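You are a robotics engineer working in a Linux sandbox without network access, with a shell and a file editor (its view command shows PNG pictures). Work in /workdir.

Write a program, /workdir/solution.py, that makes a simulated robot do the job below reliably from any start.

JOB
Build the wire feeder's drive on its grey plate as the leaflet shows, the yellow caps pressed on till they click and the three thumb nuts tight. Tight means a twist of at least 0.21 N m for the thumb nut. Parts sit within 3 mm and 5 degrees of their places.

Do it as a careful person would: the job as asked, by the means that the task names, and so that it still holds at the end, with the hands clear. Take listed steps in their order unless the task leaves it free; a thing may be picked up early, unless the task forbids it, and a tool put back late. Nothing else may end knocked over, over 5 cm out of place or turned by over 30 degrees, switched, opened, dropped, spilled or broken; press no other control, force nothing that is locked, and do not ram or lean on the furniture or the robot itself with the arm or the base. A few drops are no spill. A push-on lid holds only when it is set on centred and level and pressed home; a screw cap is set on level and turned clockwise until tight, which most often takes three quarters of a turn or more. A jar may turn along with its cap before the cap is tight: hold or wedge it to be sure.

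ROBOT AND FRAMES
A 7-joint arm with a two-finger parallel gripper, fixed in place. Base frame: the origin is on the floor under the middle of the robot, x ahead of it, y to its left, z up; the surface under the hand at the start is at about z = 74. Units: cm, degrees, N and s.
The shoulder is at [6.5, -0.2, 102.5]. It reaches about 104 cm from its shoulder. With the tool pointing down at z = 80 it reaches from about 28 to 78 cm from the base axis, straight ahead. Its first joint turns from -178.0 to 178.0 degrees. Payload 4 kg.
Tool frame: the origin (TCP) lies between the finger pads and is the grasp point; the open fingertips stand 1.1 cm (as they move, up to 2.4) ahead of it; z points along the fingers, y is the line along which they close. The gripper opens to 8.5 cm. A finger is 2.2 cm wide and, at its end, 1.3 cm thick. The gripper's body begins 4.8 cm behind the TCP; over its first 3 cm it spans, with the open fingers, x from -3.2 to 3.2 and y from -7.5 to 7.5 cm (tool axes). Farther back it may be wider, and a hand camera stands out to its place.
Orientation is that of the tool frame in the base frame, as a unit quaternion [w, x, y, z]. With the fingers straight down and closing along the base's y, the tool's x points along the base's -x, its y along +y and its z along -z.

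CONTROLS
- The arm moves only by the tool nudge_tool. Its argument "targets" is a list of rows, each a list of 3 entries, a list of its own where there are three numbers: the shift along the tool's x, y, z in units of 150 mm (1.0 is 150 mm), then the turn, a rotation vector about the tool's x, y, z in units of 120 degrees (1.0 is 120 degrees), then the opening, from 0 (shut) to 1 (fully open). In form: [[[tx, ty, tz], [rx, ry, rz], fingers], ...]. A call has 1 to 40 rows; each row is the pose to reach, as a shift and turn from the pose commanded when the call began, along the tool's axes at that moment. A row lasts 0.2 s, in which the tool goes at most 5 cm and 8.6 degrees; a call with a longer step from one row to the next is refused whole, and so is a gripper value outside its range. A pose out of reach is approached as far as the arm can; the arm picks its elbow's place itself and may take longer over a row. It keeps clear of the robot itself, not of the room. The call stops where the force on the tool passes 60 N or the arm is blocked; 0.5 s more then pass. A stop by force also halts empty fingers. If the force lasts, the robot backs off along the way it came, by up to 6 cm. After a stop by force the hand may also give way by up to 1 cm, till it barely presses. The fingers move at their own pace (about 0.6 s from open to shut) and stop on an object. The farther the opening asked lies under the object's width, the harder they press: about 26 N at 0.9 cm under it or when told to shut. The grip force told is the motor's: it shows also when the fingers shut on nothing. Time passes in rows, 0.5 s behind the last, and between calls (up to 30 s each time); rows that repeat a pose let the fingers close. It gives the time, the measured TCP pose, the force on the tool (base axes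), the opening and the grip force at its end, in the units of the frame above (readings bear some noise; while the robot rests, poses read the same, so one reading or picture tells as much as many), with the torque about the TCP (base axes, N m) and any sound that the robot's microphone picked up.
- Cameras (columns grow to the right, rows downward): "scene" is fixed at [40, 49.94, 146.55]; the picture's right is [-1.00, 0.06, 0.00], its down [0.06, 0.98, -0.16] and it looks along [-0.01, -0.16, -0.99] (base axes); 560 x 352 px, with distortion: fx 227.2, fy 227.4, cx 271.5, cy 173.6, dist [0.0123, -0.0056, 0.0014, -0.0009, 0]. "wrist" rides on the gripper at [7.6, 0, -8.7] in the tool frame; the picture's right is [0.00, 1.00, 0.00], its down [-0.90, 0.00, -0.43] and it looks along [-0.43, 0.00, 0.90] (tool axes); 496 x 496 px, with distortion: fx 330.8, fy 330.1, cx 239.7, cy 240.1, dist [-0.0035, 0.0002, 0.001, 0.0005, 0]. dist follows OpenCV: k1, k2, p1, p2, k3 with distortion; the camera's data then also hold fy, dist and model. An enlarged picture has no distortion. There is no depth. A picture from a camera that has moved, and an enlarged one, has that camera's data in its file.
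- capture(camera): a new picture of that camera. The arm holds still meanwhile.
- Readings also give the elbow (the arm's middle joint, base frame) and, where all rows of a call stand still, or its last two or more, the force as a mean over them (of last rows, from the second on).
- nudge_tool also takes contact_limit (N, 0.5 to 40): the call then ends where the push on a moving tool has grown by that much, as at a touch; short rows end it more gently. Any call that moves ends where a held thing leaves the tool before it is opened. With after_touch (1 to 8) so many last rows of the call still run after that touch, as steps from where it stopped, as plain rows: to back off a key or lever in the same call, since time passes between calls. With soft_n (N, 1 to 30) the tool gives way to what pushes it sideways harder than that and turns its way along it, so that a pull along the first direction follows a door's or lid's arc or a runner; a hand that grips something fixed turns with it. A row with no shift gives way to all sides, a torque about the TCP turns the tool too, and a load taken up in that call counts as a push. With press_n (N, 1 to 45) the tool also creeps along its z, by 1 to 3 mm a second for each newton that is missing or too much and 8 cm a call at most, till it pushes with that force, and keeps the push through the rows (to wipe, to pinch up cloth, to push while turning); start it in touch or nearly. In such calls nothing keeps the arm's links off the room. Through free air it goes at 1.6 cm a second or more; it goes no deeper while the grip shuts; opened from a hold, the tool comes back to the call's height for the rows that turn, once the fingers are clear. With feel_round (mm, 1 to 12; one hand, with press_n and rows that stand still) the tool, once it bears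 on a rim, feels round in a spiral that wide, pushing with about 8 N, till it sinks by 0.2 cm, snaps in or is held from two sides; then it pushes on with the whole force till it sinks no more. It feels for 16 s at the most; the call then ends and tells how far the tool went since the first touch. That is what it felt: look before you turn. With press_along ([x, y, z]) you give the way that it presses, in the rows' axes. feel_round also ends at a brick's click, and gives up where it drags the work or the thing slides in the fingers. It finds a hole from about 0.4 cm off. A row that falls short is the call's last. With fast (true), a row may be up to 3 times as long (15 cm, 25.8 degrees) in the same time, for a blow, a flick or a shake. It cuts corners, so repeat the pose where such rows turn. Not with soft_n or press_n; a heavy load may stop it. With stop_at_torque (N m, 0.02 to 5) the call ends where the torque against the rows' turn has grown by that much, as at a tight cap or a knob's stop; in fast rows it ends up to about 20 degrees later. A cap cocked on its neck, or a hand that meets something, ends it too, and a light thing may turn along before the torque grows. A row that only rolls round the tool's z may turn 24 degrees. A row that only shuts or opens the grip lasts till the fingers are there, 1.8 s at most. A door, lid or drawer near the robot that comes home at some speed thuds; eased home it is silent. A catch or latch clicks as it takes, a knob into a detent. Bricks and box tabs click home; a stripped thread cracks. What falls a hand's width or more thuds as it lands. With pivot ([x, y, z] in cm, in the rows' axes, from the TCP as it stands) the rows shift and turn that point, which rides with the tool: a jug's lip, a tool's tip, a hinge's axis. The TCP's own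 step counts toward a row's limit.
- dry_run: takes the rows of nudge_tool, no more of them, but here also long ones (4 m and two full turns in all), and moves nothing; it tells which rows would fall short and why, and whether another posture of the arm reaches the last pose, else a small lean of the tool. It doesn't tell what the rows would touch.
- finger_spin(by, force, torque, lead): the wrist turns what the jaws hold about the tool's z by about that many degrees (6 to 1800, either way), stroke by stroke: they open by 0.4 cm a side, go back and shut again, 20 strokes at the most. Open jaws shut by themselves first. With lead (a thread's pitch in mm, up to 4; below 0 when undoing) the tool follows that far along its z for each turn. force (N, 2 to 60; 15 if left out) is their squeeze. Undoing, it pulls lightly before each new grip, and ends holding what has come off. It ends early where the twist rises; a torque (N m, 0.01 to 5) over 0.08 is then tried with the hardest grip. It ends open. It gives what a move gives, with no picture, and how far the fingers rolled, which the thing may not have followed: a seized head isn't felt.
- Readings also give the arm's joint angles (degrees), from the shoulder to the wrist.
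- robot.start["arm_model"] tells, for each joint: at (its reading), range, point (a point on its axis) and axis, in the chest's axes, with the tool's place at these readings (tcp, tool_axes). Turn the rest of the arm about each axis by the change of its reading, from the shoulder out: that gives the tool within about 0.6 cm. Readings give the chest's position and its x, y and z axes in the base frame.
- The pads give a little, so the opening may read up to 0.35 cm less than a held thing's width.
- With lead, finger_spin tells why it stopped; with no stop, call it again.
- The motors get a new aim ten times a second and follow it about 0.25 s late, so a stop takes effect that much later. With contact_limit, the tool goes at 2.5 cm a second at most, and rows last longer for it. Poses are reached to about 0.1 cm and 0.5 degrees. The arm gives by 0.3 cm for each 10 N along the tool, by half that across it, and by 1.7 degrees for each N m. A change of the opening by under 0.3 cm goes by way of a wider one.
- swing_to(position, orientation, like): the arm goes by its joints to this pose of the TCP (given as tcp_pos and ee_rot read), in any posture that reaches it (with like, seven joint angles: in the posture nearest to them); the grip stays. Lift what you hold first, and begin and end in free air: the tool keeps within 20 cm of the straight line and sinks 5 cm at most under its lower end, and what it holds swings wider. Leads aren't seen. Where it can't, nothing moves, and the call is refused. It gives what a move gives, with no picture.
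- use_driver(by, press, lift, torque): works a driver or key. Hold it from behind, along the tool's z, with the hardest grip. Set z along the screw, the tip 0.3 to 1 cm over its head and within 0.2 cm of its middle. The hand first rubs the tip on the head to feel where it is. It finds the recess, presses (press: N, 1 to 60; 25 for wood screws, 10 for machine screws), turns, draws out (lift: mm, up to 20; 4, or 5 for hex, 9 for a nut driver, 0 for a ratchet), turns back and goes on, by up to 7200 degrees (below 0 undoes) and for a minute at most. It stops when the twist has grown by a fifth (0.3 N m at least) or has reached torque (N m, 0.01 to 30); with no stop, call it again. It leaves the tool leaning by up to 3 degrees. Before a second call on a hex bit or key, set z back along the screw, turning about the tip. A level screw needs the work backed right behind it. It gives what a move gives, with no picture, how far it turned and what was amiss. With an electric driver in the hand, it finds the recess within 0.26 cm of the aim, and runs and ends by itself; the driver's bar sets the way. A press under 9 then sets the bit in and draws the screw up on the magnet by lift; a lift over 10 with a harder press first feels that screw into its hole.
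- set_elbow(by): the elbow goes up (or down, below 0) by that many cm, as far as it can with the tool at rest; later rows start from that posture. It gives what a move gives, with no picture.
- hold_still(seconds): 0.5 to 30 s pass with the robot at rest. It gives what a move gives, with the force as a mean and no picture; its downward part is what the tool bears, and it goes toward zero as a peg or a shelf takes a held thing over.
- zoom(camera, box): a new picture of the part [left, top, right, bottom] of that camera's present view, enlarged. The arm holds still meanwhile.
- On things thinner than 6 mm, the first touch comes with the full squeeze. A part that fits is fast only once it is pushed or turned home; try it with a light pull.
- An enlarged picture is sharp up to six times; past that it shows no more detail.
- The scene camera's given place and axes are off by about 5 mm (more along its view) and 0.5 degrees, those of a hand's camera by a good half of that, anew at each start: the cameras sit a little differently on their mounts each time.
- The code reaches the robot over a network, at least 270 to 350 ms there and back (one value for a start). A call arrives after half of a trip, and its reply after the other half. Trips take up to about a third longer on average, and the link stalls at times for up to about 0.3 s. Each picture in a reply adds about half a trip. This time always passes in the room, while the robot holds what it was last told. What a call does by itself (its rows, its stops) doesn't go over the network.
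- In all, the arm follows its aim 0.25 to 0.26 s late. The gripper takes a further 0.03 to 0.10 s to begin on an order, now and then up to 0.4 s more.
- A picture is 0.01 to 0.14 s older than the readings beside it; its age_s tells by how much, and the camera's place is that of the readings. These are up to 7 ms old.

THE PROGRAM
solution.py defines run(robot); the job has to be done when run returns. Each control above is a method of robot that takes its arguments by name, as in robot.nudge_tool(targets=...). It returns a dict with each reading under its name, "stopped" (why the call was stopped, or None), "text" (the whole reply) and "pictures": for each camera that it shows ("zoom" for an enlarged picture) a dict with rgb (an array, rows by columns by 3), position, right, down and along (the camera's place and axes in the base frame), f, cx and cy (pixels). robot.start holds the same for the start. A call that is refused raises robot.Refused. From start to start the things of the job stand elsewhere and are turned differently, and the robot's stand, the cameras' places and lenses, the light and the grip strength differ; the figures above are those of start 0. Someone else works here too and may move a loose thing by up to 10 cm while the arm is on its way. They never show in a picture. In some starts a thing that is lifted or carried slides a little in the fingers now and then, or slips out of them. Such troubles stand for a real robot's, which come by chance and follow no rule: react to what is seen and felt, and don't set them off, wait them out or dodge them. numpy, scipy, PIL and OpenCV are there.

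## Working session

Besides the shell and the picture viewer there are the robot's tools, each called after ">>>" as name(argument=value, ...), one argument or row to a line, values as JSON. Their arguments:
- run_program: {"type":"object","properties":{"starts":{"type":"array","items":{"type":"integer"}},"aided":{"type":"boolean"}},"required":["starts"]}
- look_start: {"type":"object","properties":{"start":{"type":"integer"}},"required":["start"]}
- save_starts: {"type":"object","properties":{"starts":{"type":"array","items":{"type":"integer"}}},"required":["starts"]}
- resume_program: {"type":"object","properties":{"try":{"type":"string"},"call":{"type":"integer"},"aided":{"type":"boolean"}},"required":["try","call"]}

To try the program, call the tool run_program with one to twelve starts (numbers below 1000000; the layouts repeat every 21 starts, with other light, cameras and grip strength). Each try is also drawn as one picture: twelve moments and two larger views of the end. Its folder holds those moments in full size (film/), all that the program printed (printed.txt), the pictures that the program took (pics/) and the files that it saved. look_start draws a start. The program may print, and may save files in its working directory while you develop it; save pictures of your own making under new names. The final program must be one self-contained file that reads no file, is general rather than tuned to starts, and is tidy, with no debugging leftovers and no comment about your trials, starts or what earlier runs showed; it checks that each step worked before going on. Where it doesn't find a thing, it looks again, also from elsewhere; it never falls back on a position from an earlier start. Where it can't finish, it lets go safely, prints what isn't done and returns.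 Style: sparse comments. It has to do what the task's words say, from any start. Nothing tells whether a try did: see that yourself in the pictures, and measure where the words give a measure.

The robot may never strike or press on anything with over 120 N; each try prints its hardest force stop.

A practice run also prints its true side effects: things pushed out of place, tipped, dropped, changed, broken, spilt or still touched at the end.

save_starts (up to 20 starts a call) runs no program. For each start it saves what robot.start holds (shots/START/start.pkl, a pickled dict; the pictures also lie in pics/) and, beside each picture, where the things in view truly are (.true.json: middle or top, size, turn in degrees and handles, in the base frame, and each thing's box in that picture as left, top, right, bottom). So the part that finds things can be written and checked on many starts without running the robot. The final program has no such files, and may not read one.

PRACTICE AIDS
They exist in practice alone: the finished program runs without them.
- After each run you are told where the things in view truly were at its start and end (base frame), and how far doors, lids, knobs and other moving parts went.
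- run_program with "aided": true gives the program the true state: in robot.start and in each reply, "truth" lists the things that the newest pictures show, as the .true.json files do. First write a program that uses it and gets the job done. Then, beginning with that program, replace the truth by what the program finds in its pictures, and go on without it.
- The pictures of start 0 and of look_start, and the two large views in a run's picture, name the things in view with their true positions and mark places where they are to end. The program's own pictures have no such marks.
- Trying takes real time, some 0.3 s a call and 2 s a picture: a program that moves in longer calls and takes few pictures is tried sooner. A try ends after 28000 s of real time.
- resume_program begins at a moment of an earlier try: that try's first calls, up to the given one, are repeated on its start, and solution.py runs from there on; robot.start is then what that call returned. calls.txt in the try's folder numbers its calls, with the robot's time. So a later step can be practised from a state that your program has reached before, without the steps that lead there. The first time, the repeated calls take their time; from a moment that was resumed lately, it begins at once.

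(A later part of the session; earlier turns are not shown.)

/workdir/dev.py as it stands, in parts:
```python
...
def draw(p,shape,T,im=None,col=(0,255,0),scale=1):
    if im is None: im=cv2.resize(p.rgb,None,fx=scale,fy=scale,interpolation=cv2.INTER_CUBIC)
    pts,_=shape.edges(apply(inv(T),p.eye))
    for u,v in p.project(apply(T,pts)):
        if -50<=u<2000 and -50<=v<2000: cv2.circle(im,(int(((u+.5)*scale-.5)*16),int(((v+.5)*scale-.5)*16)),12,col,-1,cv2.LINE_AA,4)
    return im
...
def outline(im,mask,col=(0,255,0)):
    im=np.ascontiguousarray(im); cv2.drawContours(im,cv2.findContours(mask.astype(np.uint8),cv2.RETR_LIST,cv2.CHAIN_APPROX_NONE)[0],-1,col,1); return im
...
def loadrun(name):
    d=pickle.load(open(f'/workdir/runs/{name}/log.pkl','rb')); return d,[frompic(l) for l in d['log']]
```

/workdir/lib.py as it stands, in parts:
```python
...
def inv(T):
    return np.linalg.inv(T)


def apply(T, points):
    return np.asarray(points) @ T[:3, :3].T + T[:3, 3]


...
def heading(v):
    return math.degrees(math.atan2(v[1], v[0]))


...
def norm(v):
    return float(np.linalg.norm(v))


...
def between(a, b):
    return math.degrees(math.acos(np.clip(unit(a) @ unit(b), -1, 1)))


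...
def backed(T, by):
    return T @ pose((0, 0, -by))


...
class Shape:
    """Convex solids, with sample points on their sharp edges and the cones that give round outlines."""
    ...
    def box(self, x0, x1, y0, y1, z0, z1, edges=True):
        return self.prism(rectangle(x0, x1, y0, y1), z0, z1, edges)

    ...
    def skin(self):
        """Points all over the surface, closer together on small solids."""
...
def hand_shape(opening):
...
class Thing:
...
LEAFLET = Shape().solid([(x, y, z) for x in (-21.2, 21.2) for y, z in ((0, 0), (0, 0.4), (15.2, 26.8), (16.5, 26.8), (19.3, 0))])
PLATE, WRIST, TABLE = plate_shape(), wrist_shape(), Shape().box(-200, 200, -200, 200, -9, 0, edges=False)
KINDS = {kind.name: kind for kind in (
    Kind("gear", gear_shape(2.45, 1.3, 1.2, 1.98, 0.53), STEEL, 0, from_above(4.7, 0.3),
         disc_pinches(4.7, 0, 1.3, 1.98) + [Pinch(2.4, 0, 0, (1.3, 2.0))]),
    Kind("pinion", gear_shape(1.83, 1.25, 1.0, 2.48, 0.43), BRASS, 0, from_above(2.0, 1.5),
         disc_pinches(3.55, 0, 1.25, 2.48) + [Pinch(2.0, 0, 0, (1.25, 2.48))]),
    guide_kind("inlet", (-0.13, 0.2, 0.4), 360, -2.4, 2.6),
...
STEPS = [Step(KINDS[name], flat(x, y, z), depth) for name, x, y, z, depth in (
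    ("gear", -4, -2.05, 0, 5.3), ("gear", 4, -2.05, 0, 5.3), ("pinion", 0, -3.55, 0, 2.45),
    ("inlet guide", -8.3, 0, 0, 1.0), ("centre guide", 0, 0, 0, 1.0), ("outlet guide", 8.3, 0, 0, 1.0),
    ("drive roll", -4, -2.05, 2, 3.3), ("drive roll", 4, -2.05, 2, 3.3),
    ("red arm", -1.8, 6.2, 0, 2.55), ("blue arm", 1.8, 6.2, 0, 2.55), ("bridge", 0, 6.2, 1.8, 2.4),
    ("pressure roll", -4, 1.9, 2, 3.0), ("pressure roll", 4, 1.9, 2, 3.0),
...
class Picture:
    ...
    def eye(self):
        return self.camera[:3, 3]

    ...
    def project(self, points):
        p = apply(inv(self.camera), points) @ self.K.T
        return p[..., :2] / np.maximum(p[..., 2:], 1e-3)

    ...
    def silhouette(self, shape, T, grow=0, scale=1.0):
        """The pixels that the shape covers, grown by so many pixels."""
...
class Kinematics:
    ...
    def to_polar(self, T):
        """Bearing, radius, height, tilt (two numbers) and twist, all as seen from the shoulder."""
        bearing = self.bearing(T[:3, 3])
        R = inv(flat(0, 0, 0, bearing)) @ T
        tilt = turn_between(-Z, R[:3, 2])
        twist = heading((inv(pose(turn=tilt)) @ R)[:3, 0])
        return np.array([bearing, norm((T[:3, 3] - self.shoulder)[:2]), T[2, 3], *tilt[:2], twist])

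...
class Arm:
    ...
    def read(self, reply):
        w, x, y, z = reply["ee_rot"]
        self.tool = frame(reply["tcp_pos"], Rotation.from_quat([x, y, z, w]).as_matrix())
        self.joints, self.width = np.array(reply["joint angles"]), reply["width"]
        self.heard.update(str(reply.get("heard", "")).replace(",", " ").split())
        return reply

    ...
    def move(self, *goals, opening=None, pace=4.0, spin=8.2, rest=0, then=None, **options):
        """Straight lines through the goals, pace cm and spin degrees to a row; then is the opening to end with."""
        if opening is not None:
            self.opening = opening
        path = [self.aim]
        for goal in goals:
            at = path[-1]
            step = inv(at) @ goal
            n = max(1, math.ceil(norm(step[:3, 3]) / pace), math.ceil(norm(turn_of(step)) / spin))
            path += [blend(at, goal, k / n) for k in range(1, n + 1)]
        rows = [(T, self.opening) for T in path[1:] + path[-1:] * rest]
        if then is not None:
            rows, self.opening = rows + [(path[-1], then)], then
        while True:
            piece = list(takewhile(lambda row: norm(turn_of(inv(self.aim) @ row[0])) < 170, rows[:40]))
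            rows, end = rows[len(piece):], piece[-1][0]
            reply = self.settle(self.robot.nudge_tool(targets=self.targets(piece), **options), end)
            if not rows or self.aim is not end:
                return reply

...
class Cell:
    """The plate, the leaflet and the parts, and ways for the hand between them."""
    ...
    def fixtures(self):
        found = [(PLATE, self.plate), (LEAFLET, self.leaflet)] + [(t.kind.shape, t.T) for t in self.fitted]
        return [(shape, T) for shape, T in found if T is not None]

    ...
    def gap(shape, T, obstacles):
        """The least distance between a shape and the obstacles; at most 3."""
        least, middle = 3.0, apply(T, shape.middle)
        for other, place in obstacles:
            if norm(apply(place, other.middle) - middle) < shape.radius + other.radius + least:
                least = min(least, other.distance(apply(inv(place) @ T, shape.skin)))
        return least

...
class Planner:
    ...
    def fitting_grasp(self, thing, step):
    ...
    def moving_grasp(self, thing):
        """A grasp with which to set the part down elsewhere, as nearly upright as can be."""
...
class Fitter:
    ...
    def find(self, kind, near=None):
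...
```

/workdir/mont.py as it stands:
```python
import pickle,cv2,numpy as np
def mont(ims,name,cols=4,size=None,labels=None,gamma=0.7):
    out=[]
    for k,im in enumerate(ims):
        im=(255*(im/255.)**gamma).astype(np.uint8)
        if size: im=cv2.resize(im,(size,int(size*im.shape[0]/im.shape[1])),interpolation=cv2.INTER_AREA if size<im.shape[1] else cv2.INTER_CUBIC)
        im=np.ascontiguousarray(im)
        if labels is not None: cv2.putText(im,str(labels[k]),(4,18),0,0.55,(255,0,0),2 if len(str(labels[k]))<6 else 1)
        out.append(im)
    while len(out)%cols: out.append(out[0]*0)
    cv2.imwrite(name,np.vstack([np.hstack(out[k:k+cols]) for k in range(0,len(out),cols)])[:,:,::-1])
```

```bash
cd /workdir && cat > tmp/ev.py <<'EOF'
import sys,re,glob
for d in sorted(glob.glob(f'runs/{sys.argv[1]}_start*')):
    print('##',d)
    step='';last=None
    for l in open(d+'/debug.txt'):
        l=l.rstrip()
        if l.startswith('==='): step=l[9:]
        elif l.startswith('survey') and '20' not in l: print('  ',l)
        elif l.startswith(('DROPPED','SETBACK','FELT','TRUTH')):
            if l.startswith('TRUTH'):
                ts=eval(l[l.find('['):]); l='  -> '+l[6:11]+' '+str([(t['centre'],t['tilt']) for t in ts if t['centre'][2]<83.5][-2:])
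            if l!=last: print('  ',step,'|',l[:170])
            last=l
        elif l.startswith('SLID'):
            v=[float(x) for x in re.findall(r'-?\d+\.\d*',l)]
            if max(map(abs,v[5:8]))>0.12 or max(map(abs,v[8:11]))>2: print('  ',step,'|',l[:170])
EOF
python3 tmp/ev.py 018
```

```text
## runs/018_start0
   outlet guide 272.8 | SLID [0.223 0.039 0.003] 0.63 0.67 free [ 0.289 -0.012  0.297] [ 0.218  1.623 -0.044] 0.88
   red arm 409.0 | SLID [-0.099 -0.056  0.012] 0.56 0.85 free [-0.024 -0.004  0.424] [-0.171  3.241  0.09 ] 0.92
   bridge 489.2 | FELT [-0.058 -0.1    0.031]
   pressure roll 532.6 | SETBACK the pressure roll can't be grasped where it lies
   lever 625.1 | SLID [-0.073 -0.014  0.013] 0.8 0.8 free [-0.029 -0.01  -0.065] [ 0.004 -2.241  0.141] 0.84
   lever 625.1 | FELT [-0.006  0.132  0.032]
   lever 669.1 | FELT [ 0.056 -0.081 -0.048]
   nut 716.3 | DROPPED the nut slipped out of the fingers [42.04 47.67 86.22] [-2.447 17.247  5.192]
   nut 716.3 |   -> True  []
## runs/018_start10
   outlet guide 285.6 | SLID [0.078 0.008 0.01 ] 0.74 0.53 free [-0.031  0.008 -0.026] [-0.459 -2.774 -0.394] 0.92
   cap 627.6 | DROPPED the cap slipped out of the fingers [ 53.22 -24.4   82.91] [25.91  -2.952  1.911]
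   cap 627.6 |   -> True  []
   lever 685.9 | SETBACK the lever wasn't where it was looked for
   lever 685.9 | DROPPED the lever slipped out of the fingers [44.11  5.96 86.04] [ -4.441 -12.091   5.046]
   lever 685.9 |   -> True  [([47.9, -0.1, 75.1], 0), ([46.5, 1.2, 75.1], 0)]
   lever 685.9 | FELT [0.042 0.141 0.01 ]
## runs/018_start11
   inlet guide 226.5 | DROPPED the fingers missed the inlet guide [26.38 43.84 88.28] [-15.86   -1.551   7.264]
   inlet guide 226.5 |   -> True  [([28.6, 44.3, 76.0], 0)]
   inlet guide 226.5 | DROPPED the fingers missed the inlet guide [26.23 43.99 88.13] [-16.072  -1.551   7.114]
   inlet guide 226.5 |   -> True  [([28.6, 44.3, 76.0], 0)]
   inlet guide 226.5 | DROPPED the fingers missed the inlet guide [26.21 43.99 88.19] [-16.086  -1.565   7.174]
   inlet guide 226.5 |   -> True  [([28.6, 44.3, 76.0], 0)]
   inlet guide 226.5 | DROPPED the fingers missed the inlet guide [26.3  43.79 88.3 ] [-15.881  -1.643   7.284]
   inlet guide 226.5 |   -> True  [([28.6, 44.3, 76.0], 0)]
   inlet guide 226.5 | DROPPED the fingers missed the inlet guide [26.28 43.98 88.23] [-16.03   -1.523   7.214]
   inlet guide 226.5 |   -> True  [([28.6, 44.3, 76.0], 0)]
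   inlet guide 226.5 | DROPPED the fingers missed the inlet guide [26.17 43.87 88.22] [-16.03   -1.678   7.204]
   inlet guide 226.5 |   -> True  [([28.6, 44.3, 76.0], 0)]
   inlet guide 226.5 | DROPPED the fingers missed the inlet guide [26.33 44.   88.19] [-16.009  -1.473   7.174]
   inlet guide 226.5 |   -> True  [([28.6, 44.3, 76.0], 0)]
   inlet guide 226.5 | DROPPED the fingers missed the inlet guide [26.29 43.88 88.14] [-15.952  -1.586   7.124]
   inlet guide 226.5 |   -> True  [([28.6, 44.3, 76.0], 0)]
   centre guide 437.0 | SLID [-0.081 -0.012  0.01 ] 0.74 0.75 free [-0.153 -0.028  0.147] [ 0.339 -1.191  0.171] 0.91
## runs/018_start13
   gear 92.5 | DROPPED the gear slipped out of the fingers [25.62 41.88 89.07] [-9.98  -8.496  8.035]
   gear 92.5 |   -> False [([23.5, 50.5, 75.5], 144)]
   gear 243.7 | SETBACK the gear wasn't where it was looked for
   gear 243.7 | SETBACK the arm didn't get there
   gear 243.7 | SETBACK the gear wasn't where it was looked for
   gear 243.7 | SETBACK the gear has shifted in the fingers
   pinion 1072.3 | FELT [ 0.011 -0.088 -0.01 ]
   inlet guide 1120.5 | SETBACK no inlet guide was found
   drive roll 1453.3 | DROPPED the fingers missed the drive roll [31.19 59.69 86.02] [-18.668   8.018   4.981]
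   drive roll 1453.3 |   -> True  [([31.3, 59.8, 75.0], 0), ([33.1, 66.2, 75.0], 0)]
   red arm 1532.7 | SLID [ 0.102 -0.073  0.009] 0.52 0.8 free [-0.057  0.012  0.426] [-0.831 -4.502 -0.066] 0.9
   bridge 1601.5 | SETBACK the bridge can't be grasped where it lies
   pressure roll 1601.5 | SETBACK the pressure roll has shifted in the fingers
   pressure roll 1683.3 | DROPPED the pressure roll slipped out of the fingers [54.21 29.27 89.04] [19.13   2.861  7.999]
   pressure roll 1683.3 |   -> True  [([60.3, 19.2, 75.0], 0)]
   pressure roll 1683.3 | SETBACK no room for the hand to fit the pressure roll
   lever 1864.4 | SLID [-0.077 -0.04   0.01 ] 0.8 0.79 free [-0.079 -0.     0.142] [-0.212  0.807 -0.275] 0.84
   lever 1895.8 | FELT [ 0.032 -0.029  0.449]
   lever 1895.8 | FELT [ 0.049 -0.036  0.4  ]
   lever 1895.8 | FELT [ 0.069 -0.049  0.005]
   nut 2007.6 | FELT [-0.012 -0.036  0.675]
## runs/018_start14
   gear 148.8 | DROPPED the gear slipped out of the fingers [24.14 38.33 88.9 ] [ -3.544 -12.04    7.833]
   gear 148.8 |   -> True  [([30.9, 45.7, 82.0], 0)]
   gear 148.8 | SETBACK the gear has shifted in the fingers
   gear 148.8 | SETBACK the gear wasn't where it was looked for
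   inlet guide 702.0 | FELT [-0.008  0.01   0.001]
   pressure roll 1109.1 | SETBACK no room for the hand to fit the pressure roll
   pressure roll 1109.1 | DROPPED the pressure roll slipped out of the fingers [60.36 11.22 83.52] [41.232 -5.565  2.449]
   pressure roll 1109.1 |   -> True  [([57.1, 12.9, 75.0], 0), ([61.5, 17.7, 75.0], 0)]
   lever 1288.7 | FELT [-0.023  0.173 -0.012]
## runs/018_start16
   bridge 558.4 | FELT [ 0.023 -0.04   0.031]
   lever 786.5 | FELT [-0.002 -0.004  0.004]
   lever 837.2 | FELT [ 0.083 -0.019  0.211]
   lever 837.2 | FELT [ 0.024 -0.049  0.168]
## runs/018_start18
   drive roll 383.2 | SETBACK the drive roll has shifted in the fingers
   pressure roll 600.5 | SETBACK no room for the hand to fit the pressure roll
   lever 837.1 | FELT [-0.043  0.054 -0.015]
## runs/018_start4
   pinion 198.4 | FELT [-0.103 -0.021  0.119]
   centre guide 308.5 | FELT [ 0.121 -0.184  0.131]
   drive roll 419.0 | FELT [ 0.088 -0.047 -0.049]
   drive roll 461.8 | DROPPED the drive roll slipped out of the fingers [18.62 38.34 87.55] [-17.44  -10.918   6.625]
   drive roll 461.8 |   -> True  [([15.0, 50.6, 75.0], 0)]
   blue arm 559.7 | SLID [-0.056 -0.01   0.043] 0.87 0.48 free [-0.091  0.019  0.12 ] [-0.153 -2.129 -0.091] 0.91
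   blue arm 559.7 | DROPPED the blue arm slipped out of the fingers [31.02 48.43 93.72] [-15.81    4.987  12.789]
   blue arm 559.7 |   -> True  [([23.0, 50.3, 76.5], 0)]
   blue arm 559.7 | FELT [-0.012 -0.105 -0.225]
   bridge 671.2 | DROPPED the bridge slipped out of the fingers [66.48 17.95 85.53] [30.815  8.517  4.598]
   bridge 671.2 |   -> True  [([66.5, 18.1, 74.5], 0)]
   pressure roll 731.0 | SETBACK no room for the hand to fit the pressure roll
   lever 916.2 | SETBACK no room for the hand to fit the lever
   lever 916.2 | DROPPED the lever slipped out of the fingers [53.44 18.16 86.83] [21.448 -0.557  5.901]
   lever 916.2 |   -> True  [([54.7, 21.5, 75.1], 0)]
   lever 916.2 | FELT [-0.028  0.12  -0.032]
   lever 1013.7 | FELT [ 0.018 -0.009 -0.038]
   nut 1422.0 | DROPPED the nut slipped out of the fingers [22.32 49.89 85.95] [-22.993  -0.137   5.021]
   nut 1422.0 |   -> True  []
   nut 1422.0 | DROPPED the nut slipped out of the fingers [10.49 52.75 84.67] [-33.379  -6.483   3.744]
   nut 1422.0 |   -> True  []
## runs/018_start5
   bridge 533.3 | SETBACK the bridge can't be grasped where it lies
   lever 685.8 | FELT [ 0.08   0.048 -0.038]
   lever 720.7 | FELT [ 0.074 -0.06  -0.053]
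## runs/018_start9
   bridge 477.0 | FELT [-0.056 -0.095  0.026]
   pressure roll 594.2 | SETBACK no room for the hand to fit the pressure roll
   cap 685.4 | SETBACK the cap can't be grasped where it lies
   nut 1212.4 | DROPPED the fingers missed the nut [33.34 73.48 85.41] [-31.886  19.346   4.456]
   nut 1212.4 |   -> True  []
```

```bash
cd /workdir
awk '/=== STEP gear 148/,/=== STEP pinion/' runs/018_start14/debug.txt | grep -v "dry" | sed 's/nudge_tool//; s/F \[[^]]*\]//; s/q \[[^]]*\]//' | cut -c1-210 | grep -v "^   \[.*'targets': [0-9]*} tcp.*w 8.5" | head -70
```

```text
=== STEP gear 148.8
grasp gear [16.162 77.103 74.071] 0 [0. 0. 1.] 4.7 6.300000000000001 [82.509 77.529 76.615 -1.307 -9.914 -7.509]
   [88 155.6]  {'targets': 20} tcp [15.65, 75.33, 85.35]  w 6.28   
close look [-0.009  0.082 -0.   ] [ 0.  0. -0.] 0.89
   [90 157.4]  {'targets': 1} tcp [15.88, 75.91, 83.06]  w 6.28   
   [91 160.8]  {'targets': 2, 'contact_limit': 5} tcp [16.11, 76.94, 76.66]  w 6.28   
   [92 162.2]  {'targets': 2} tcp [16.11, 76.93, 76.67]  w 4.71   
width 4.71 4.7
first [-0.013  0.007  0.01 ] 0.74 free [-0.039  0.005  0.033] [-0.157 -0.344  0.   ] 0.75
   [94 164.8]  {'targets': 6} tcp [15.74, 75.55, 85.25]  w 4.71   
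   [96 168.2]  {'targets': 9} tcp [16.87, 66.65, 82.49]  w 4.71   
   [99 172.2]  {'targets': 2, 'contact_limit': 3} tcp [16.62, 66.65, 77.26]  w 4.71   
   [100 174.3]  {'targets': 5, 'contact_limit': 3} tcp [16.71, 66.86, 76.68]  w 4.71  STOP stopped in row 5: the force on the tool changed by as much as was asked 
   [101 175.7]  {'targets': 2} tcp [16.69, 66.74, 76.66]  w 5.95   
   [102 177.1]  {'targets': 3} tcp [16.69, 66.87, 85.91]  w 5.95   
grasp gear [16.801 66.974 74.071] 0 None 4.7 6.300000000000001 [80.83  67.842 76.538  0.    -0.     0.   ]
   [104 180.1]  {'targets': 8} tcp [16.81, 66.95, 85.59]  w 6.37   
close look [-0.033  0.146 -0.   ] [ 0.  0. -0.] 0.97
   [106 182.0]  {'targets': 1} tcp [16.79, 67.1, 83.03]  w 6.37   
   [107 185.4]  {'targets': 2, 'contact_limit': 5} tcp [16.79, 67.03, 76.4]  w 6.37   
   [108 186.8]  {'targets': 2} tcp [16.78, 67.04, 76.43]  w 4.71   
width 4.71 4.7
first [-0.007  0.009  0.013] 0.86 free [-0.067 -0.001  0.06 ] [ 0.144 -0.456 -0.   ] 0.83
   [110 189.4]  {'targets': 6} tcp [16.74, 67.26, 85.51]  w 4.71   
   [112 194.4]  {'targets': 22} tcp [24.14, 38.33, 88.9]  w 3.45  STOP stopped in row 16: the held thing left the tool 
DROPPED the gear slipped out of the fingers [24.14 38.33 88.9 ] [ -3.544 -12.04    7.833]
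   [113 195.6]  {'targets': 2} tcp [23.98, 38.41, 93.9]  w 8.46   
   [115 199.3]  {'targets': 13} tcp [23.55, 37.53, 105.87]  w 8.46   
TRUTH True [{'name': 'drive gear', 'centre': [30.9, 45.7, 82.0], 'yaw': 150.0, 'tilt': 0, 't': 199.3}]
grasp gear [21.852 54.078 76.055] 179 [-0.981 -0.195  0.   ] 4.7 6.300000000000001 [ 74.441  56.35   76.668 -40.002   0.01   90.733]
   [119 211.5]  {'targets': 28} tcp [15.43, 55.78, 83.56]  w 6.27   
close look [-0.165  0.125 -0.076] [ 1.056 -3.087  0.074] 1.0
   [121 213.4]  {'targets': 1} tcp [17.12, 55.38, 81.84]  w 6.27   
   [122 216.9]  {'targets': 2, 'contact_limit': 5} tcp [20.93, 54.56, 76.68]  w 6.27   
   [123 218.3]  {'targets': 2} tcp [20.92, 54.57, 76.72]  w 4.71   
width 4.71 4.7
first [-0.009  0.072  0.004] 0.42 free [-0.158 -0.041  0.196] [-0.006  0.523  0.   ] 0.6
   [125 220.8]  {'targets': 6} tcp [15.84, 55.8, 83.79]  w 4.71   
   [127 230.3]  {'targets': 28} tcp [19.13, 66.35, 83.27]  w 4.71   
   [128 232.2]  {'targets': 5} tcp [19.43, 67.21, 83.25]  w 4.71   
   [131 236.1]  {'targets': 2, 'contact_limit': 3} tcp [19.54, 67.22, 77.8]  w 4.71   
   [132 238.3]  {'targets': 6, 'contact_limit': 3} tcp [19.4, 67.31, 77.43]  w 4.71  STOP stopped in row 6: the force on the tool changed by as much as was asked 
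   [133 239.7]  {'targets': 2} tcp [19.39, 67.33, 77.44]  w 5.88   
   [134 241.1]  {'targets': 3} tcp [19.27, 67.28, 86.42]  w 5.88   
grasp gear [20.064 67.11  76.475] 90 [0. 0. 1.] 4.7 6.300000000000001 [ 76.219  68.682  77.692  30.209  -0.417 -83.324]
   [136 247.2]  {'targets': 20} tcp [26.84, 65.46, 85.41]  w 6.27   
   [141 258.1]  {'targets': 24} tcp [20.76, 65.94, 108.33]  w 6.27   
grasp gear [20.106 68.001 76.515] 92 [ 0.831 -0.556 -0.   ] 1.98 3.58 [77.386 69.554 78.576  2.453  0.185  4.312]
   [145 265.8]  {'targets': 14} tcp [21.53, 67.94, 87.6]  w 3.57   
close look [ 0.007  0.103 -0.009] [ 0.315  0.326 -0.003] 1.0
   [147 267.7]  {'targets': 1} tcp [21.36, 67.9, 85.1]  w 3.57   
   [148 271.1]  {'targets': 2, 'contact_limit': 5} tcp [21.01, 67.96, 78.7]  w 3.57   
   [149 272.6]  {'targets': 2} tcp [21.01, 67.97, 78.74]  w 1.98   
width 1.98 1.98
first [0. 0. 0.] 0.0 free [0. 0. 0.] [-0. -0.  0.] 0.0
SETBACK the gear has shifted in the fingers
   [151 274.5]  {'targets': 3} tcp [21.16, 67.86, 84.67]  w 1.98   
   [153 278.4]  {'targets': 8} tcp [19.08, 64.72, 84.78]  w 1.98   
   [156 282.5]  {'targets': 2, 'contact_limit': 3} tcp [18.92, 64.94, 79.17]  w 1.98   
   [157 284.5]  {'targets': 5, 'contact_limit': 3} tcp [18.86, 64.89, 78.74]  w 1.98  STOP stopped in row 5: the force on the tool changed by as much as was asked 
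   [158 285.9]  {'targets': 2} tcp [18.86, 64.9, 78.77]  w 3.2   
   [159 287.3]  {'targets': 3} tcp [18.86, 64.99, 87.84]  w 3.14   
grasp gear [17.95  65.044 76.474] 90 [0. 0. 1.] 4.7 6.300000000000001 [ 77.569  66.062  77.692  30.082  -2.795 -87.84 ]
   [161 294.1]  {'targets': 23} tcp [24.56, 63.1, 85.45]  w 6.28   
   [165 302.5]  {'targets': 24} tcp [18.74, 63.94, 108.32]  w 6.28   
   [166 304.0] set_elbow {'by': 20} tcp [18.75, 63.94, 108.33]  w 6.28   {'out of reach, approached as far as the arm can': 'row 1'}
grasp gear [17.907 64.893 76.508] 92 [0. 0. 1.] 4.7 6.300000000000001 [ 77.548  65.894  77.784  30.075  -2.909 -87.993]
   [170 313.0]  {'targets': 24} tcp [24.41, 62.81, 85.57]  w 6.28   
   [175 322.8]  {'targets': 24} tcp [18.76, 63.92, 108.36]  w 6.28   
grasp gear [17.893 64.862 76.51 ] 92 [0. 0. 1.] 4.7 6.300000000000001 [ 77.554  65.862  77.787  30.077  -2.888 -87.951]
```

```bash
cd /workdir && cat >> dev.py <<'EOF'
def show(name,ns,cols=4,size=330,out='tmp/a.png',overlay=True):
    d,pics=loadrun(name); ims=[];lab=[]
    for p in pics:
        n=p.l['n']
        if (ns[0]<=n<=ns[1]) if isinstance(ns,tuple) else n in ns:
            im=p.rgb
            if overlay and 'T' in p.l: im=draw(p,KINDS[p.l['kind']].shape,p.l['T'])
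            ims.append(im); lab.append(str(n))
    mont(ims,out,cols=cols,size=size,labels=lab,gamma=0.8); return d,pics
EOF
python3 - <<'EOF'
exec(open('/workdir/dev.py').read())
show('018_start14',(114,165),cols=5,size=300)
EOF
```

```text
(no output)
```

View /workdir/tmp/a.png

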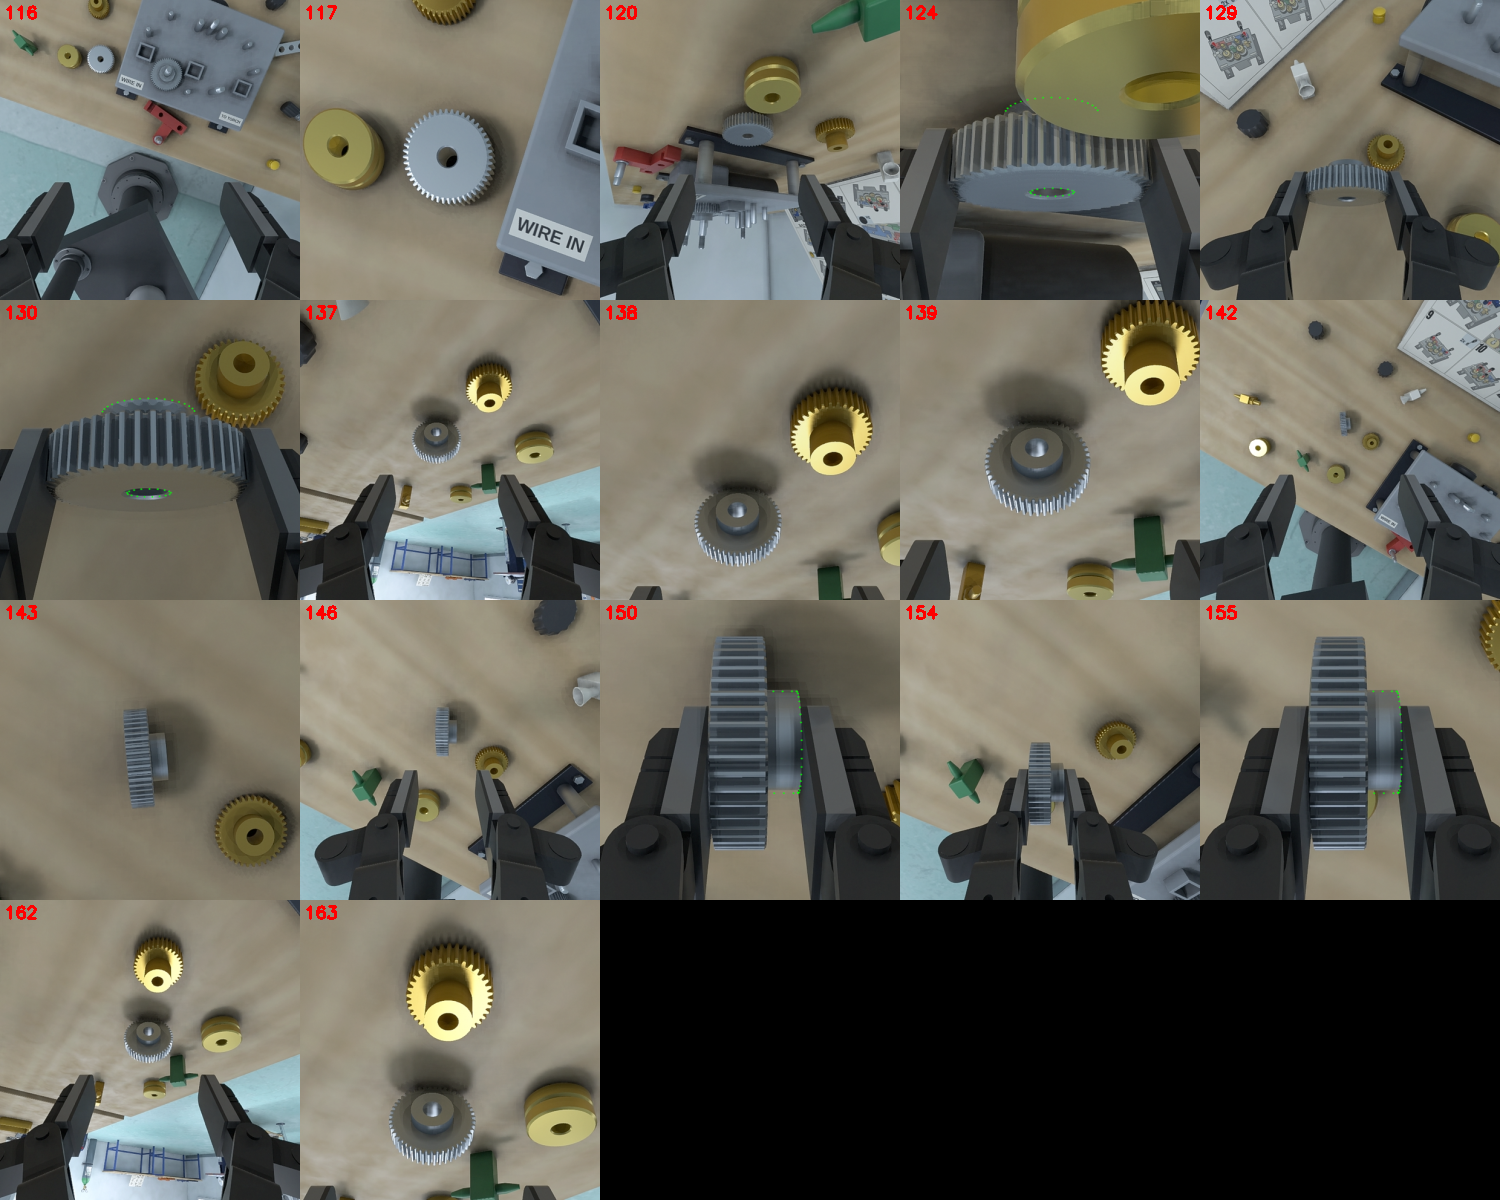

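```bash
cd /workdir && cat > tmp/t11.py <<'EOF'
exec(open('/workdir/dev.py').read())
import types
def cell_at(name,kind):
    d=pickle.load(open(f'/workdir/runs/{name}/log.pkl','rb'))
    arm=types.SimpleNamespace(kin=Kinematics(d['start']),aim=np.eye(4),held=None,width=0)
    c=Cell(arm); c.plate,c.leaflet=d['plate'],d['leaflet']; c.loose=[Thing(KINDS[k],T) for k,T in d['first']]
    for step in STEPS:
        if step.kind.name==kind: break
        c.loose.remove(min((t for t in c.loose if t.kind is step.kind),key=lambda t:norm(t.middle-c.plate[:3,3])))
        c.fitted.append(Thing(step.kind,c.plate@step.place))
    th=min((t for t in c.loose if t.kind is step.kind),key=lambda t:norm(t.middle-c.plate[:3,3]))
    return d,c,Planner(c),step,th
if __name__=='__main__':
  for name,kind in (('018_start0','pressure roll'),('018_start5','bridge'),('018_start13','bridge'),('018_start9','cap'),('018_start11','inlet guide')):
    d,c,pl,step,th=cell_at(name,kind)
    rel=inv(c.plate)@th.T
    print(name,kind,'plate frame',rel[:3,3],round(heading(rel[:3,0])),'polar',c.kin.to_polar(th.T)[:2],'plate polar',c.kin.to_polar(c.plate)[:2],[(t.kind.name,round(norm(t.middle-th.middle),1)) for t in c.loose if t is not th and norm(t.middle-th.middle)<12])
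    n=[0]; w=pl.workable
    def spy(thing,ranked):
        print('   candidates',len(ranked), 'widths',sorted({g.width for _,g in ranked})); return w(thing,ranked)
    pl.workable=spy
    g=pl.fitting_grasp(th,step) or pl.moving_grasp(th)
    if g: print('   ',g.width,g.opening,g.rest,c.kin.to_polar(th.T@g.hold))
EOF
python3 tmp/t11.py; awk '/=== STEP inlet/,/DROPPED/' runs/018_start11/debug.txt | cut -c1-260; python3 - <<'EOF'
exec(open('/workdir/dev.py').read())
ims=[]
for s in (0,9,11):
    d,pics=loadrun(f'018_start{s}'); ims.append(pics[0].rgb)
d,pics=loadrun(f'018_start11')
ims+= [p.rgb for p in pics if 118<p.l['n']<130]
mont(ims,'tmp/a.png',cols=3,size=450,gamma=.8)
EOF
```

```text
018_start0 pressure roll plate frame [ 3.43  -8.538 -6.998] 45 polar [48.909 33.495] plate polar [52.782 42.335] []
   candidates 24 widths [3.55]
   candidates 1056 widths [3.55]
018_start5 bridge plate frame [37.318  2.297 -7.001] 142 polar [ 7.511 68.34 ] plate polar [40.298 52.123] [('pressure roll', 10.5), ('pressure roll', 10.6), ('cap', 9.2)]
   candidates 2 widths [2.0]
    2.0 3.6 None [ 7.511 68.34  76.668  0.    -0.001 89.031]
018_start13 bridge plate frame [41.694 19.005 -7.009] 174 polar [18.101 79.5  ] plate polar [51.329 52.292] []
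   candidates 2 widths [2.0]
   candidates 68 widths [2.0, 6.0]
    6.0 7.6 [0. 0. 1.] [ 18.     79.14   76.444   7.264 -18.634  21.297]
018_start9 cap plate frame [ 1.375 -8.411 -6.998] 45 polar [44.132 43.555] plate polar [45.796 51.963] []
   candidates 24 widths [1.9]
   candidates 792 widths [1.9]
018_start11 inlet guide plate frame [-14.639   0.297  -6.999] 55 polar [63.015 49.707] plate polar [45.896 46.967] [('centre guide', 6.7)]
   candidates 2 widths [1.56]
   candidates 192 widths [1.56, 5.0]
    1.56 3.16 [0. 0. 1.] [ 63.664  49.289  79.302  -8.048  -5.935 -53.588]
=== STEP inlet guide 226.5
grasp inlet guide [28.555 44.284 74.018] 0 [0. 0. 1.] 1.56 3.16 [ 63.664  49.289  79.302  -8.048  -5.935 -53.588]
   [126 234.4] nudge_tool {'targets': 15} tcp [26.33, 43.91, 88.09] F [0.2, 1.1, 0.8] w 3.18 q [81, 31, 15, 100, 1, 45, -59]  
close look [-0.022  0.046 -0.   ] [-0.    -0.    -0.095] 0.91
   [128 236.2] nudge_tool {'targets': 1} tcp [26.68, 44.04, 85.65] F [0.0, -0.1, 0.0] w 3.18 q [80, 34, 15, 100, 1, 42, -59]  
   [129 239.7] nudge_tool {'targets': 2, 'contact_limit': 5} tcp [27.61, 44.23, 80.01] F [-0.3, -0.6, 0.5] w 3.18 q [79, 40, 14, 102, 0, 34, -58] STOP stopped in row 2: the force on the tool changed by as much as was asked 
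   [130 240.9] nudge_tool {'targets': 2} tcp [27.62, 44.22, 80.02] F [-0.5, 0.8, -0.2] w 3.18 q [78, 40, 14, 102, 0, 34, -58]  
   [131 242.3] nudge_tool {'targets': 3} tcp [26.38, 43.84, 88.28] F [-0.7, -0.4, -1.1] w 3.18 q [80, 30, 15, 100, 1, 45, -59]  
DROPPED the fingers missed the inlet guide [26.38 43.84 88.28] [-15.86   -1.551   7.264]
```

View /workdir/tmp/a.png

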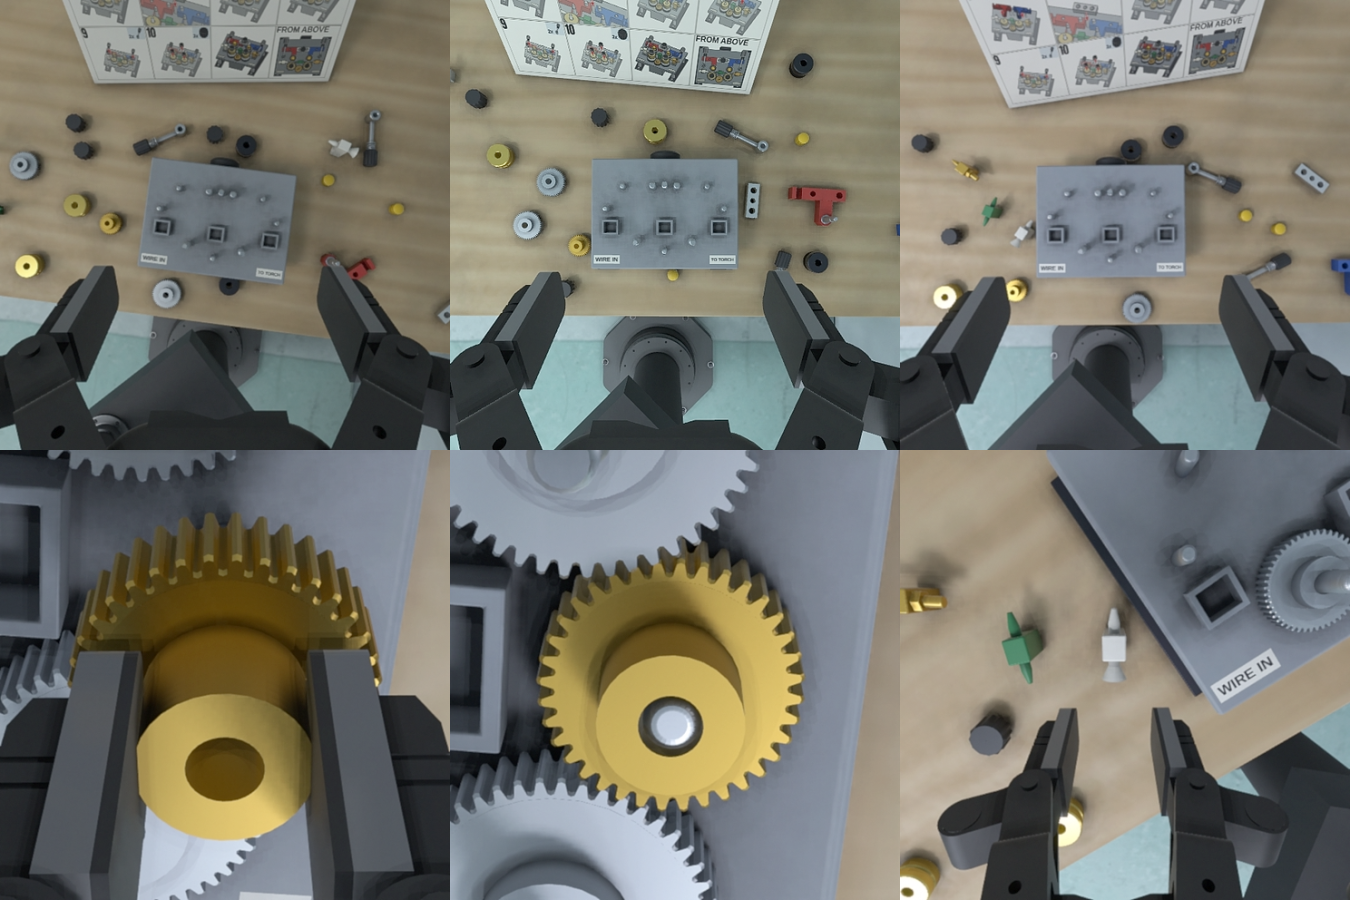

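```bash
cd /workdir && for s in 5 13; do awk '/=== STEP bridge/,/=== STEP pressure/' runs/018_start$s/debug.txt | cut -c1-220; done; python3 - <<'EOF'
exec(open('/workdir/tmp/t11.py').read().split("if __name__")[0])
for s in (5,13):
    d=pickle.load(open(f'runs/018_start{s}/log.pkl','rb'))
    print([(k,(inv(d['plate'])@T)[:3,3].round(1).tolist(),round(between(T[:3,2],Z))) for k,T in d['loose']])
d,c,pl,step,th=cell_at('018_start11','inlet guide')
g=pl.moving_grasp(th); tool=th.T@g.hold
for b in (0,0.7,1.5):
    T=backed(tool,b); H=hand_shape(3.2)
    P=apply(inv(c.plate)@T,H.skin); dist=np.min([(P@p[:,:3].T+p[:,3]).max(1) for p in PLATE.planes],0); k=dist.argmin()
    print(b,dist[k],P[k],H.skin[k],c.gap(WRIST,T,c.fixtures()))
    P=apply(inv(c.plate)@T,WRIST.skin); dist=np.min([(P@p[:,:3].T+p[:,3]).max(1) for p in PLATE.planes],0); k=dist.argmin(); print('   ',dist[k],P[k],WRIST.skin[k])
print(inv(c.plate)@tool)
EOF
grep -A2 "STOP.*force on the tool" runs/018_start11/debug.txt | head -12 | cut -c1-200; sed -n 128,130p runs/018_start11/calls.txt | cut -c1-600
```

```text
=== STEP bridge 533.3
SETBACK the bridge can't be grasped where it lies
=== STEP pressure roll 533.3
=== STEP bridge 1601.5
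SETBACK the bridge can't be grasped where it lies
=== STEP pressure roll 1601.5
[('bridge', [37.3, 2.3, -7.0], 0), ('bridge', [22.8, 23.3, -7.0], 0)]
[('gear', [-43.1, 7.3, -7.0], 0), ('bridge', [41.7, 19.0, -7.0], 0), ('gear', [-23.2, -7.0, -4.6], 90), ('bridge', [6.4, 24.5, -7.0], 0), ('inlet guide', [-18.6, -9.0, -6.3], 53)]
0 0.22957429586973643 [-11.452  -1.73    0.23 ] [ 1.181  3.775 -1.765] 3.0
    4.414356494399067 [-13.668  -4.607   5.414] [-1.492  3.603 -7.5  ]
0.7 0.5788395073595691 [-11.881  -1.297   0.579] [ 1.35   3.175 -1.39 ] 3.0
    4.994045149188524 [-14.44   -4.976   5.994] [-2.125  3.18  -7.5  ]
1.5 0.6693599604872684 [-12.019  -1.015  -1.727] [1.1   2.9   1.707] 3.0
    5.685934001632731 [-15.135  -5.325   6.686] [-2.679  2.811 -7.5  ]
[[  0.563   0.82    0.099 -15.038]
 [  0.808  -0.572   0.142  -0.274]
 [  0.173   0.     -0.985  -1.714]
 [  0.      0.      0.      1.   ]]
   [68 125.4] nudge_tool {'targets': 21, 'contact_limit': 5} tcp [34.28, 35.25, 83.56] F [0.0, 0.4, -2.5] w 4.74 q [50, 34, -1, 102, 2, 44, 67] STOP stopped in row 21: the force on the tool changed by
short [-0.039  0.014 -0.025]
   [69 127.0] nudge_tool {'targets': 2} tcp [34.28, 35.25, 83.59] F [-0.5, -0.7, 0.0] w 5.36 q [50, 34, -1, 102, 2, 44, 67]  
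--
   [85 156.8] nudge_tool {'targets': 6, 'contact_limit': 3} tcp [9.64, 54.03, 76.47] F [0.9, 0.2, -1.6] w 4.59 q [89, 45, 4, 98, -6, 28, 5] STOP stopped in row 6: the force on the tool changed by as m
   [86 158.7] nudge_tool {'targets': 2} tcp [9.65, 54.04, 76.48] F [0.0, 0.4, 0.6] w 5.86 q [88, 45, 4, 98, -6, 28, 5]  
   [87 160.1] nudge_tool {'targets': 3} tcp [9.73, 53.98, 85.48] F [0.1, -0.3, -0.3] w 5.86 q [89, 36, 5, 95, -5, 39, 4]  
--
   [102 188.6] nudge_tool {'targets': 21, 'contact_limit': 5} tcp [40.0, 29.5, 83.35] F [-1.0, -0.2, -2.2] w 4.61 q [42, 34, 3, 103, -3, 43, 72] STOP stopped in row 21: the force on the tool changed b
short [-0.03   0.016 -0.025]
   [103 189.8] nudge_tool {'targets': 2} tcp [40.01, 29.5, 83.39] F [-0.1, 0.0, 0.5] w 5.23 q [42, 34, 3, 103, -3, 43, 72]  
--
128 236.2 s nudge_tool
129 239.7 s nudge_tool
130 240.9 s nudge_tool
```

```bash
cd /workdir && python3 - <<'EOF'
exec(open('/workdir/dev.py').read())
d,pics=loadrun('018_start11')
S=Shape(0.3).box(-11.35,11.35,-6.4,10.8,-1.5,0)
for side in (-1,1): S.box(side * 10 - 2.1, side * 10 + 2.1, -7.5, 12.0, -7, 0.7 - 7)
ims=[]
for p in pics:
    if p.l['n']==127:
        im=draw(p,S,d['plate'],scale=2); im=outline(im,cv2.resize(p.silhouette(*p.hand).astype(np.uint8),None,fx=2,fy=2),(255,0,0)); ims.append(im)
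d,pics=loadrun('018_start14')
for p in pics:
    if p.l['n']==120:
        im=draw(p,S,d['plate'],scale=2); im=outline(im,cv2.resize(p.silhouette(*p.hand).astype(np.uint8),None,fx=2,fy=2),(255,0,0)); ims.append(im)
for s in (5,13):
    d,pics=loadrun(f'018_start{s}')
    T=[T for k,T in d['loose'] if k=='bridge'][1]
    c=[p for p in pics if p.K[0,0]>400 and norm(p.project(T[:3,3])-248)<60]
    p=c[0]; print(p.l['n'],len(c)); im=draw(p,KINDS['bridge'].shape,T); ims.append(outline(im,p.silhouette(LEAFLET,d['leaflet']),(255,0,0)))
mont(ims,'tmp/a.png',cols=2,size=750,gamma=.8)
EOF
```

```text
402 1Traceback (most recent call last):
  File "<stdin>", line 17, in <module>
IndexError: list index out of range
```

View /workdir/tmp/a.png

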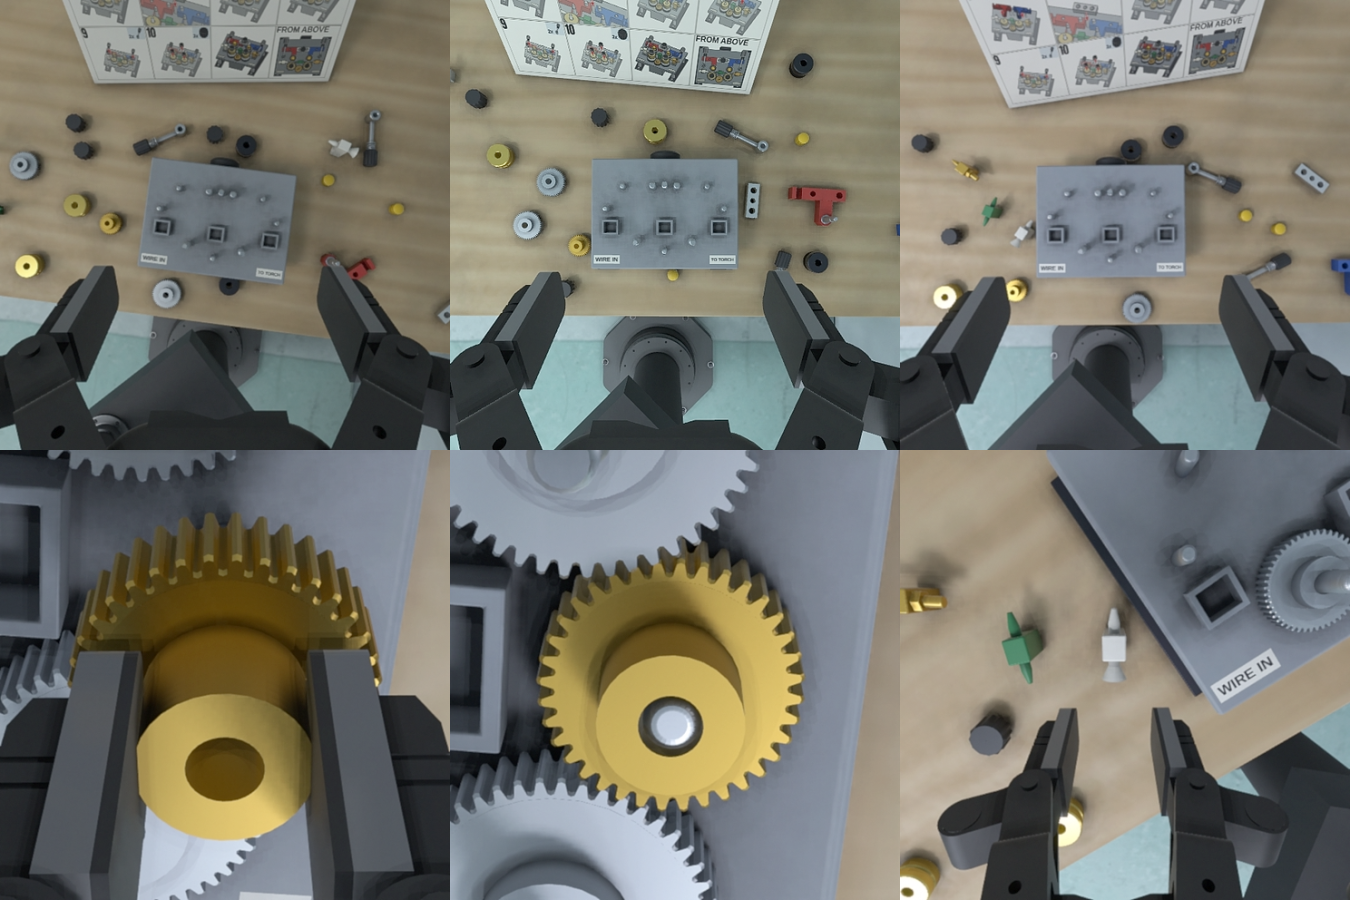

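```bash
cd /workdir && python3 - <<'EOF'
exec(open('/workdir/dev.py').read())
d,pics=loadrun('018_start11')
S=Shape(0.3).box(-11.35,11.35,-6.4,10.8,-1.5,0)
for side in (-1,1): S.box(side * 10 - 2.1, side * 10 + 2.1, -7.5, 12.0, -7, 0.7 - 7)
ims=[]
for p in pics:
    if p.l['n']==127:
        im=draw(p,S,d['plate'],scale=2); im=outline(im,cv2.resize(p.silhouette(*p.hand).astype(np.uint8),None,fx=2,fy=2),(255,0,0)); ims.append(im)
d,pics=loadrun('018_start14')
for p in pics:
    if p.l['n']==120:
        im=draw(p,S,d['plate'],scale=2); im=outline(im,cv2.resize(p.silhouette(*p.hand).astype(np.uint8),None,fx=2,fy=2),(255,0,0)); ims.append(im)
for s in (5,13):
    d,pics=loadrun(f'018_start{s}')
    T=[T for k,T in d['loose'] if k=='bridge'][1]
    c=sorted([p for p in pics if p.K[0,0]>340 and 'kind' not in p.l],key=lambda p:norm(p.project(T[:3,3])-248))
    p=c[0]; print(p.l['n'],len(c)); im=draw(p,KINDS['bridge'].shape,T); ims.append(outline(im,p.silhouette(LEAFLET,d['leaflet']),(255,0,0)))
mont(ims,'tmp/a.png',cols=2,size=750,gamma=.8)
EOF
```

```text
402 29
644 113
```

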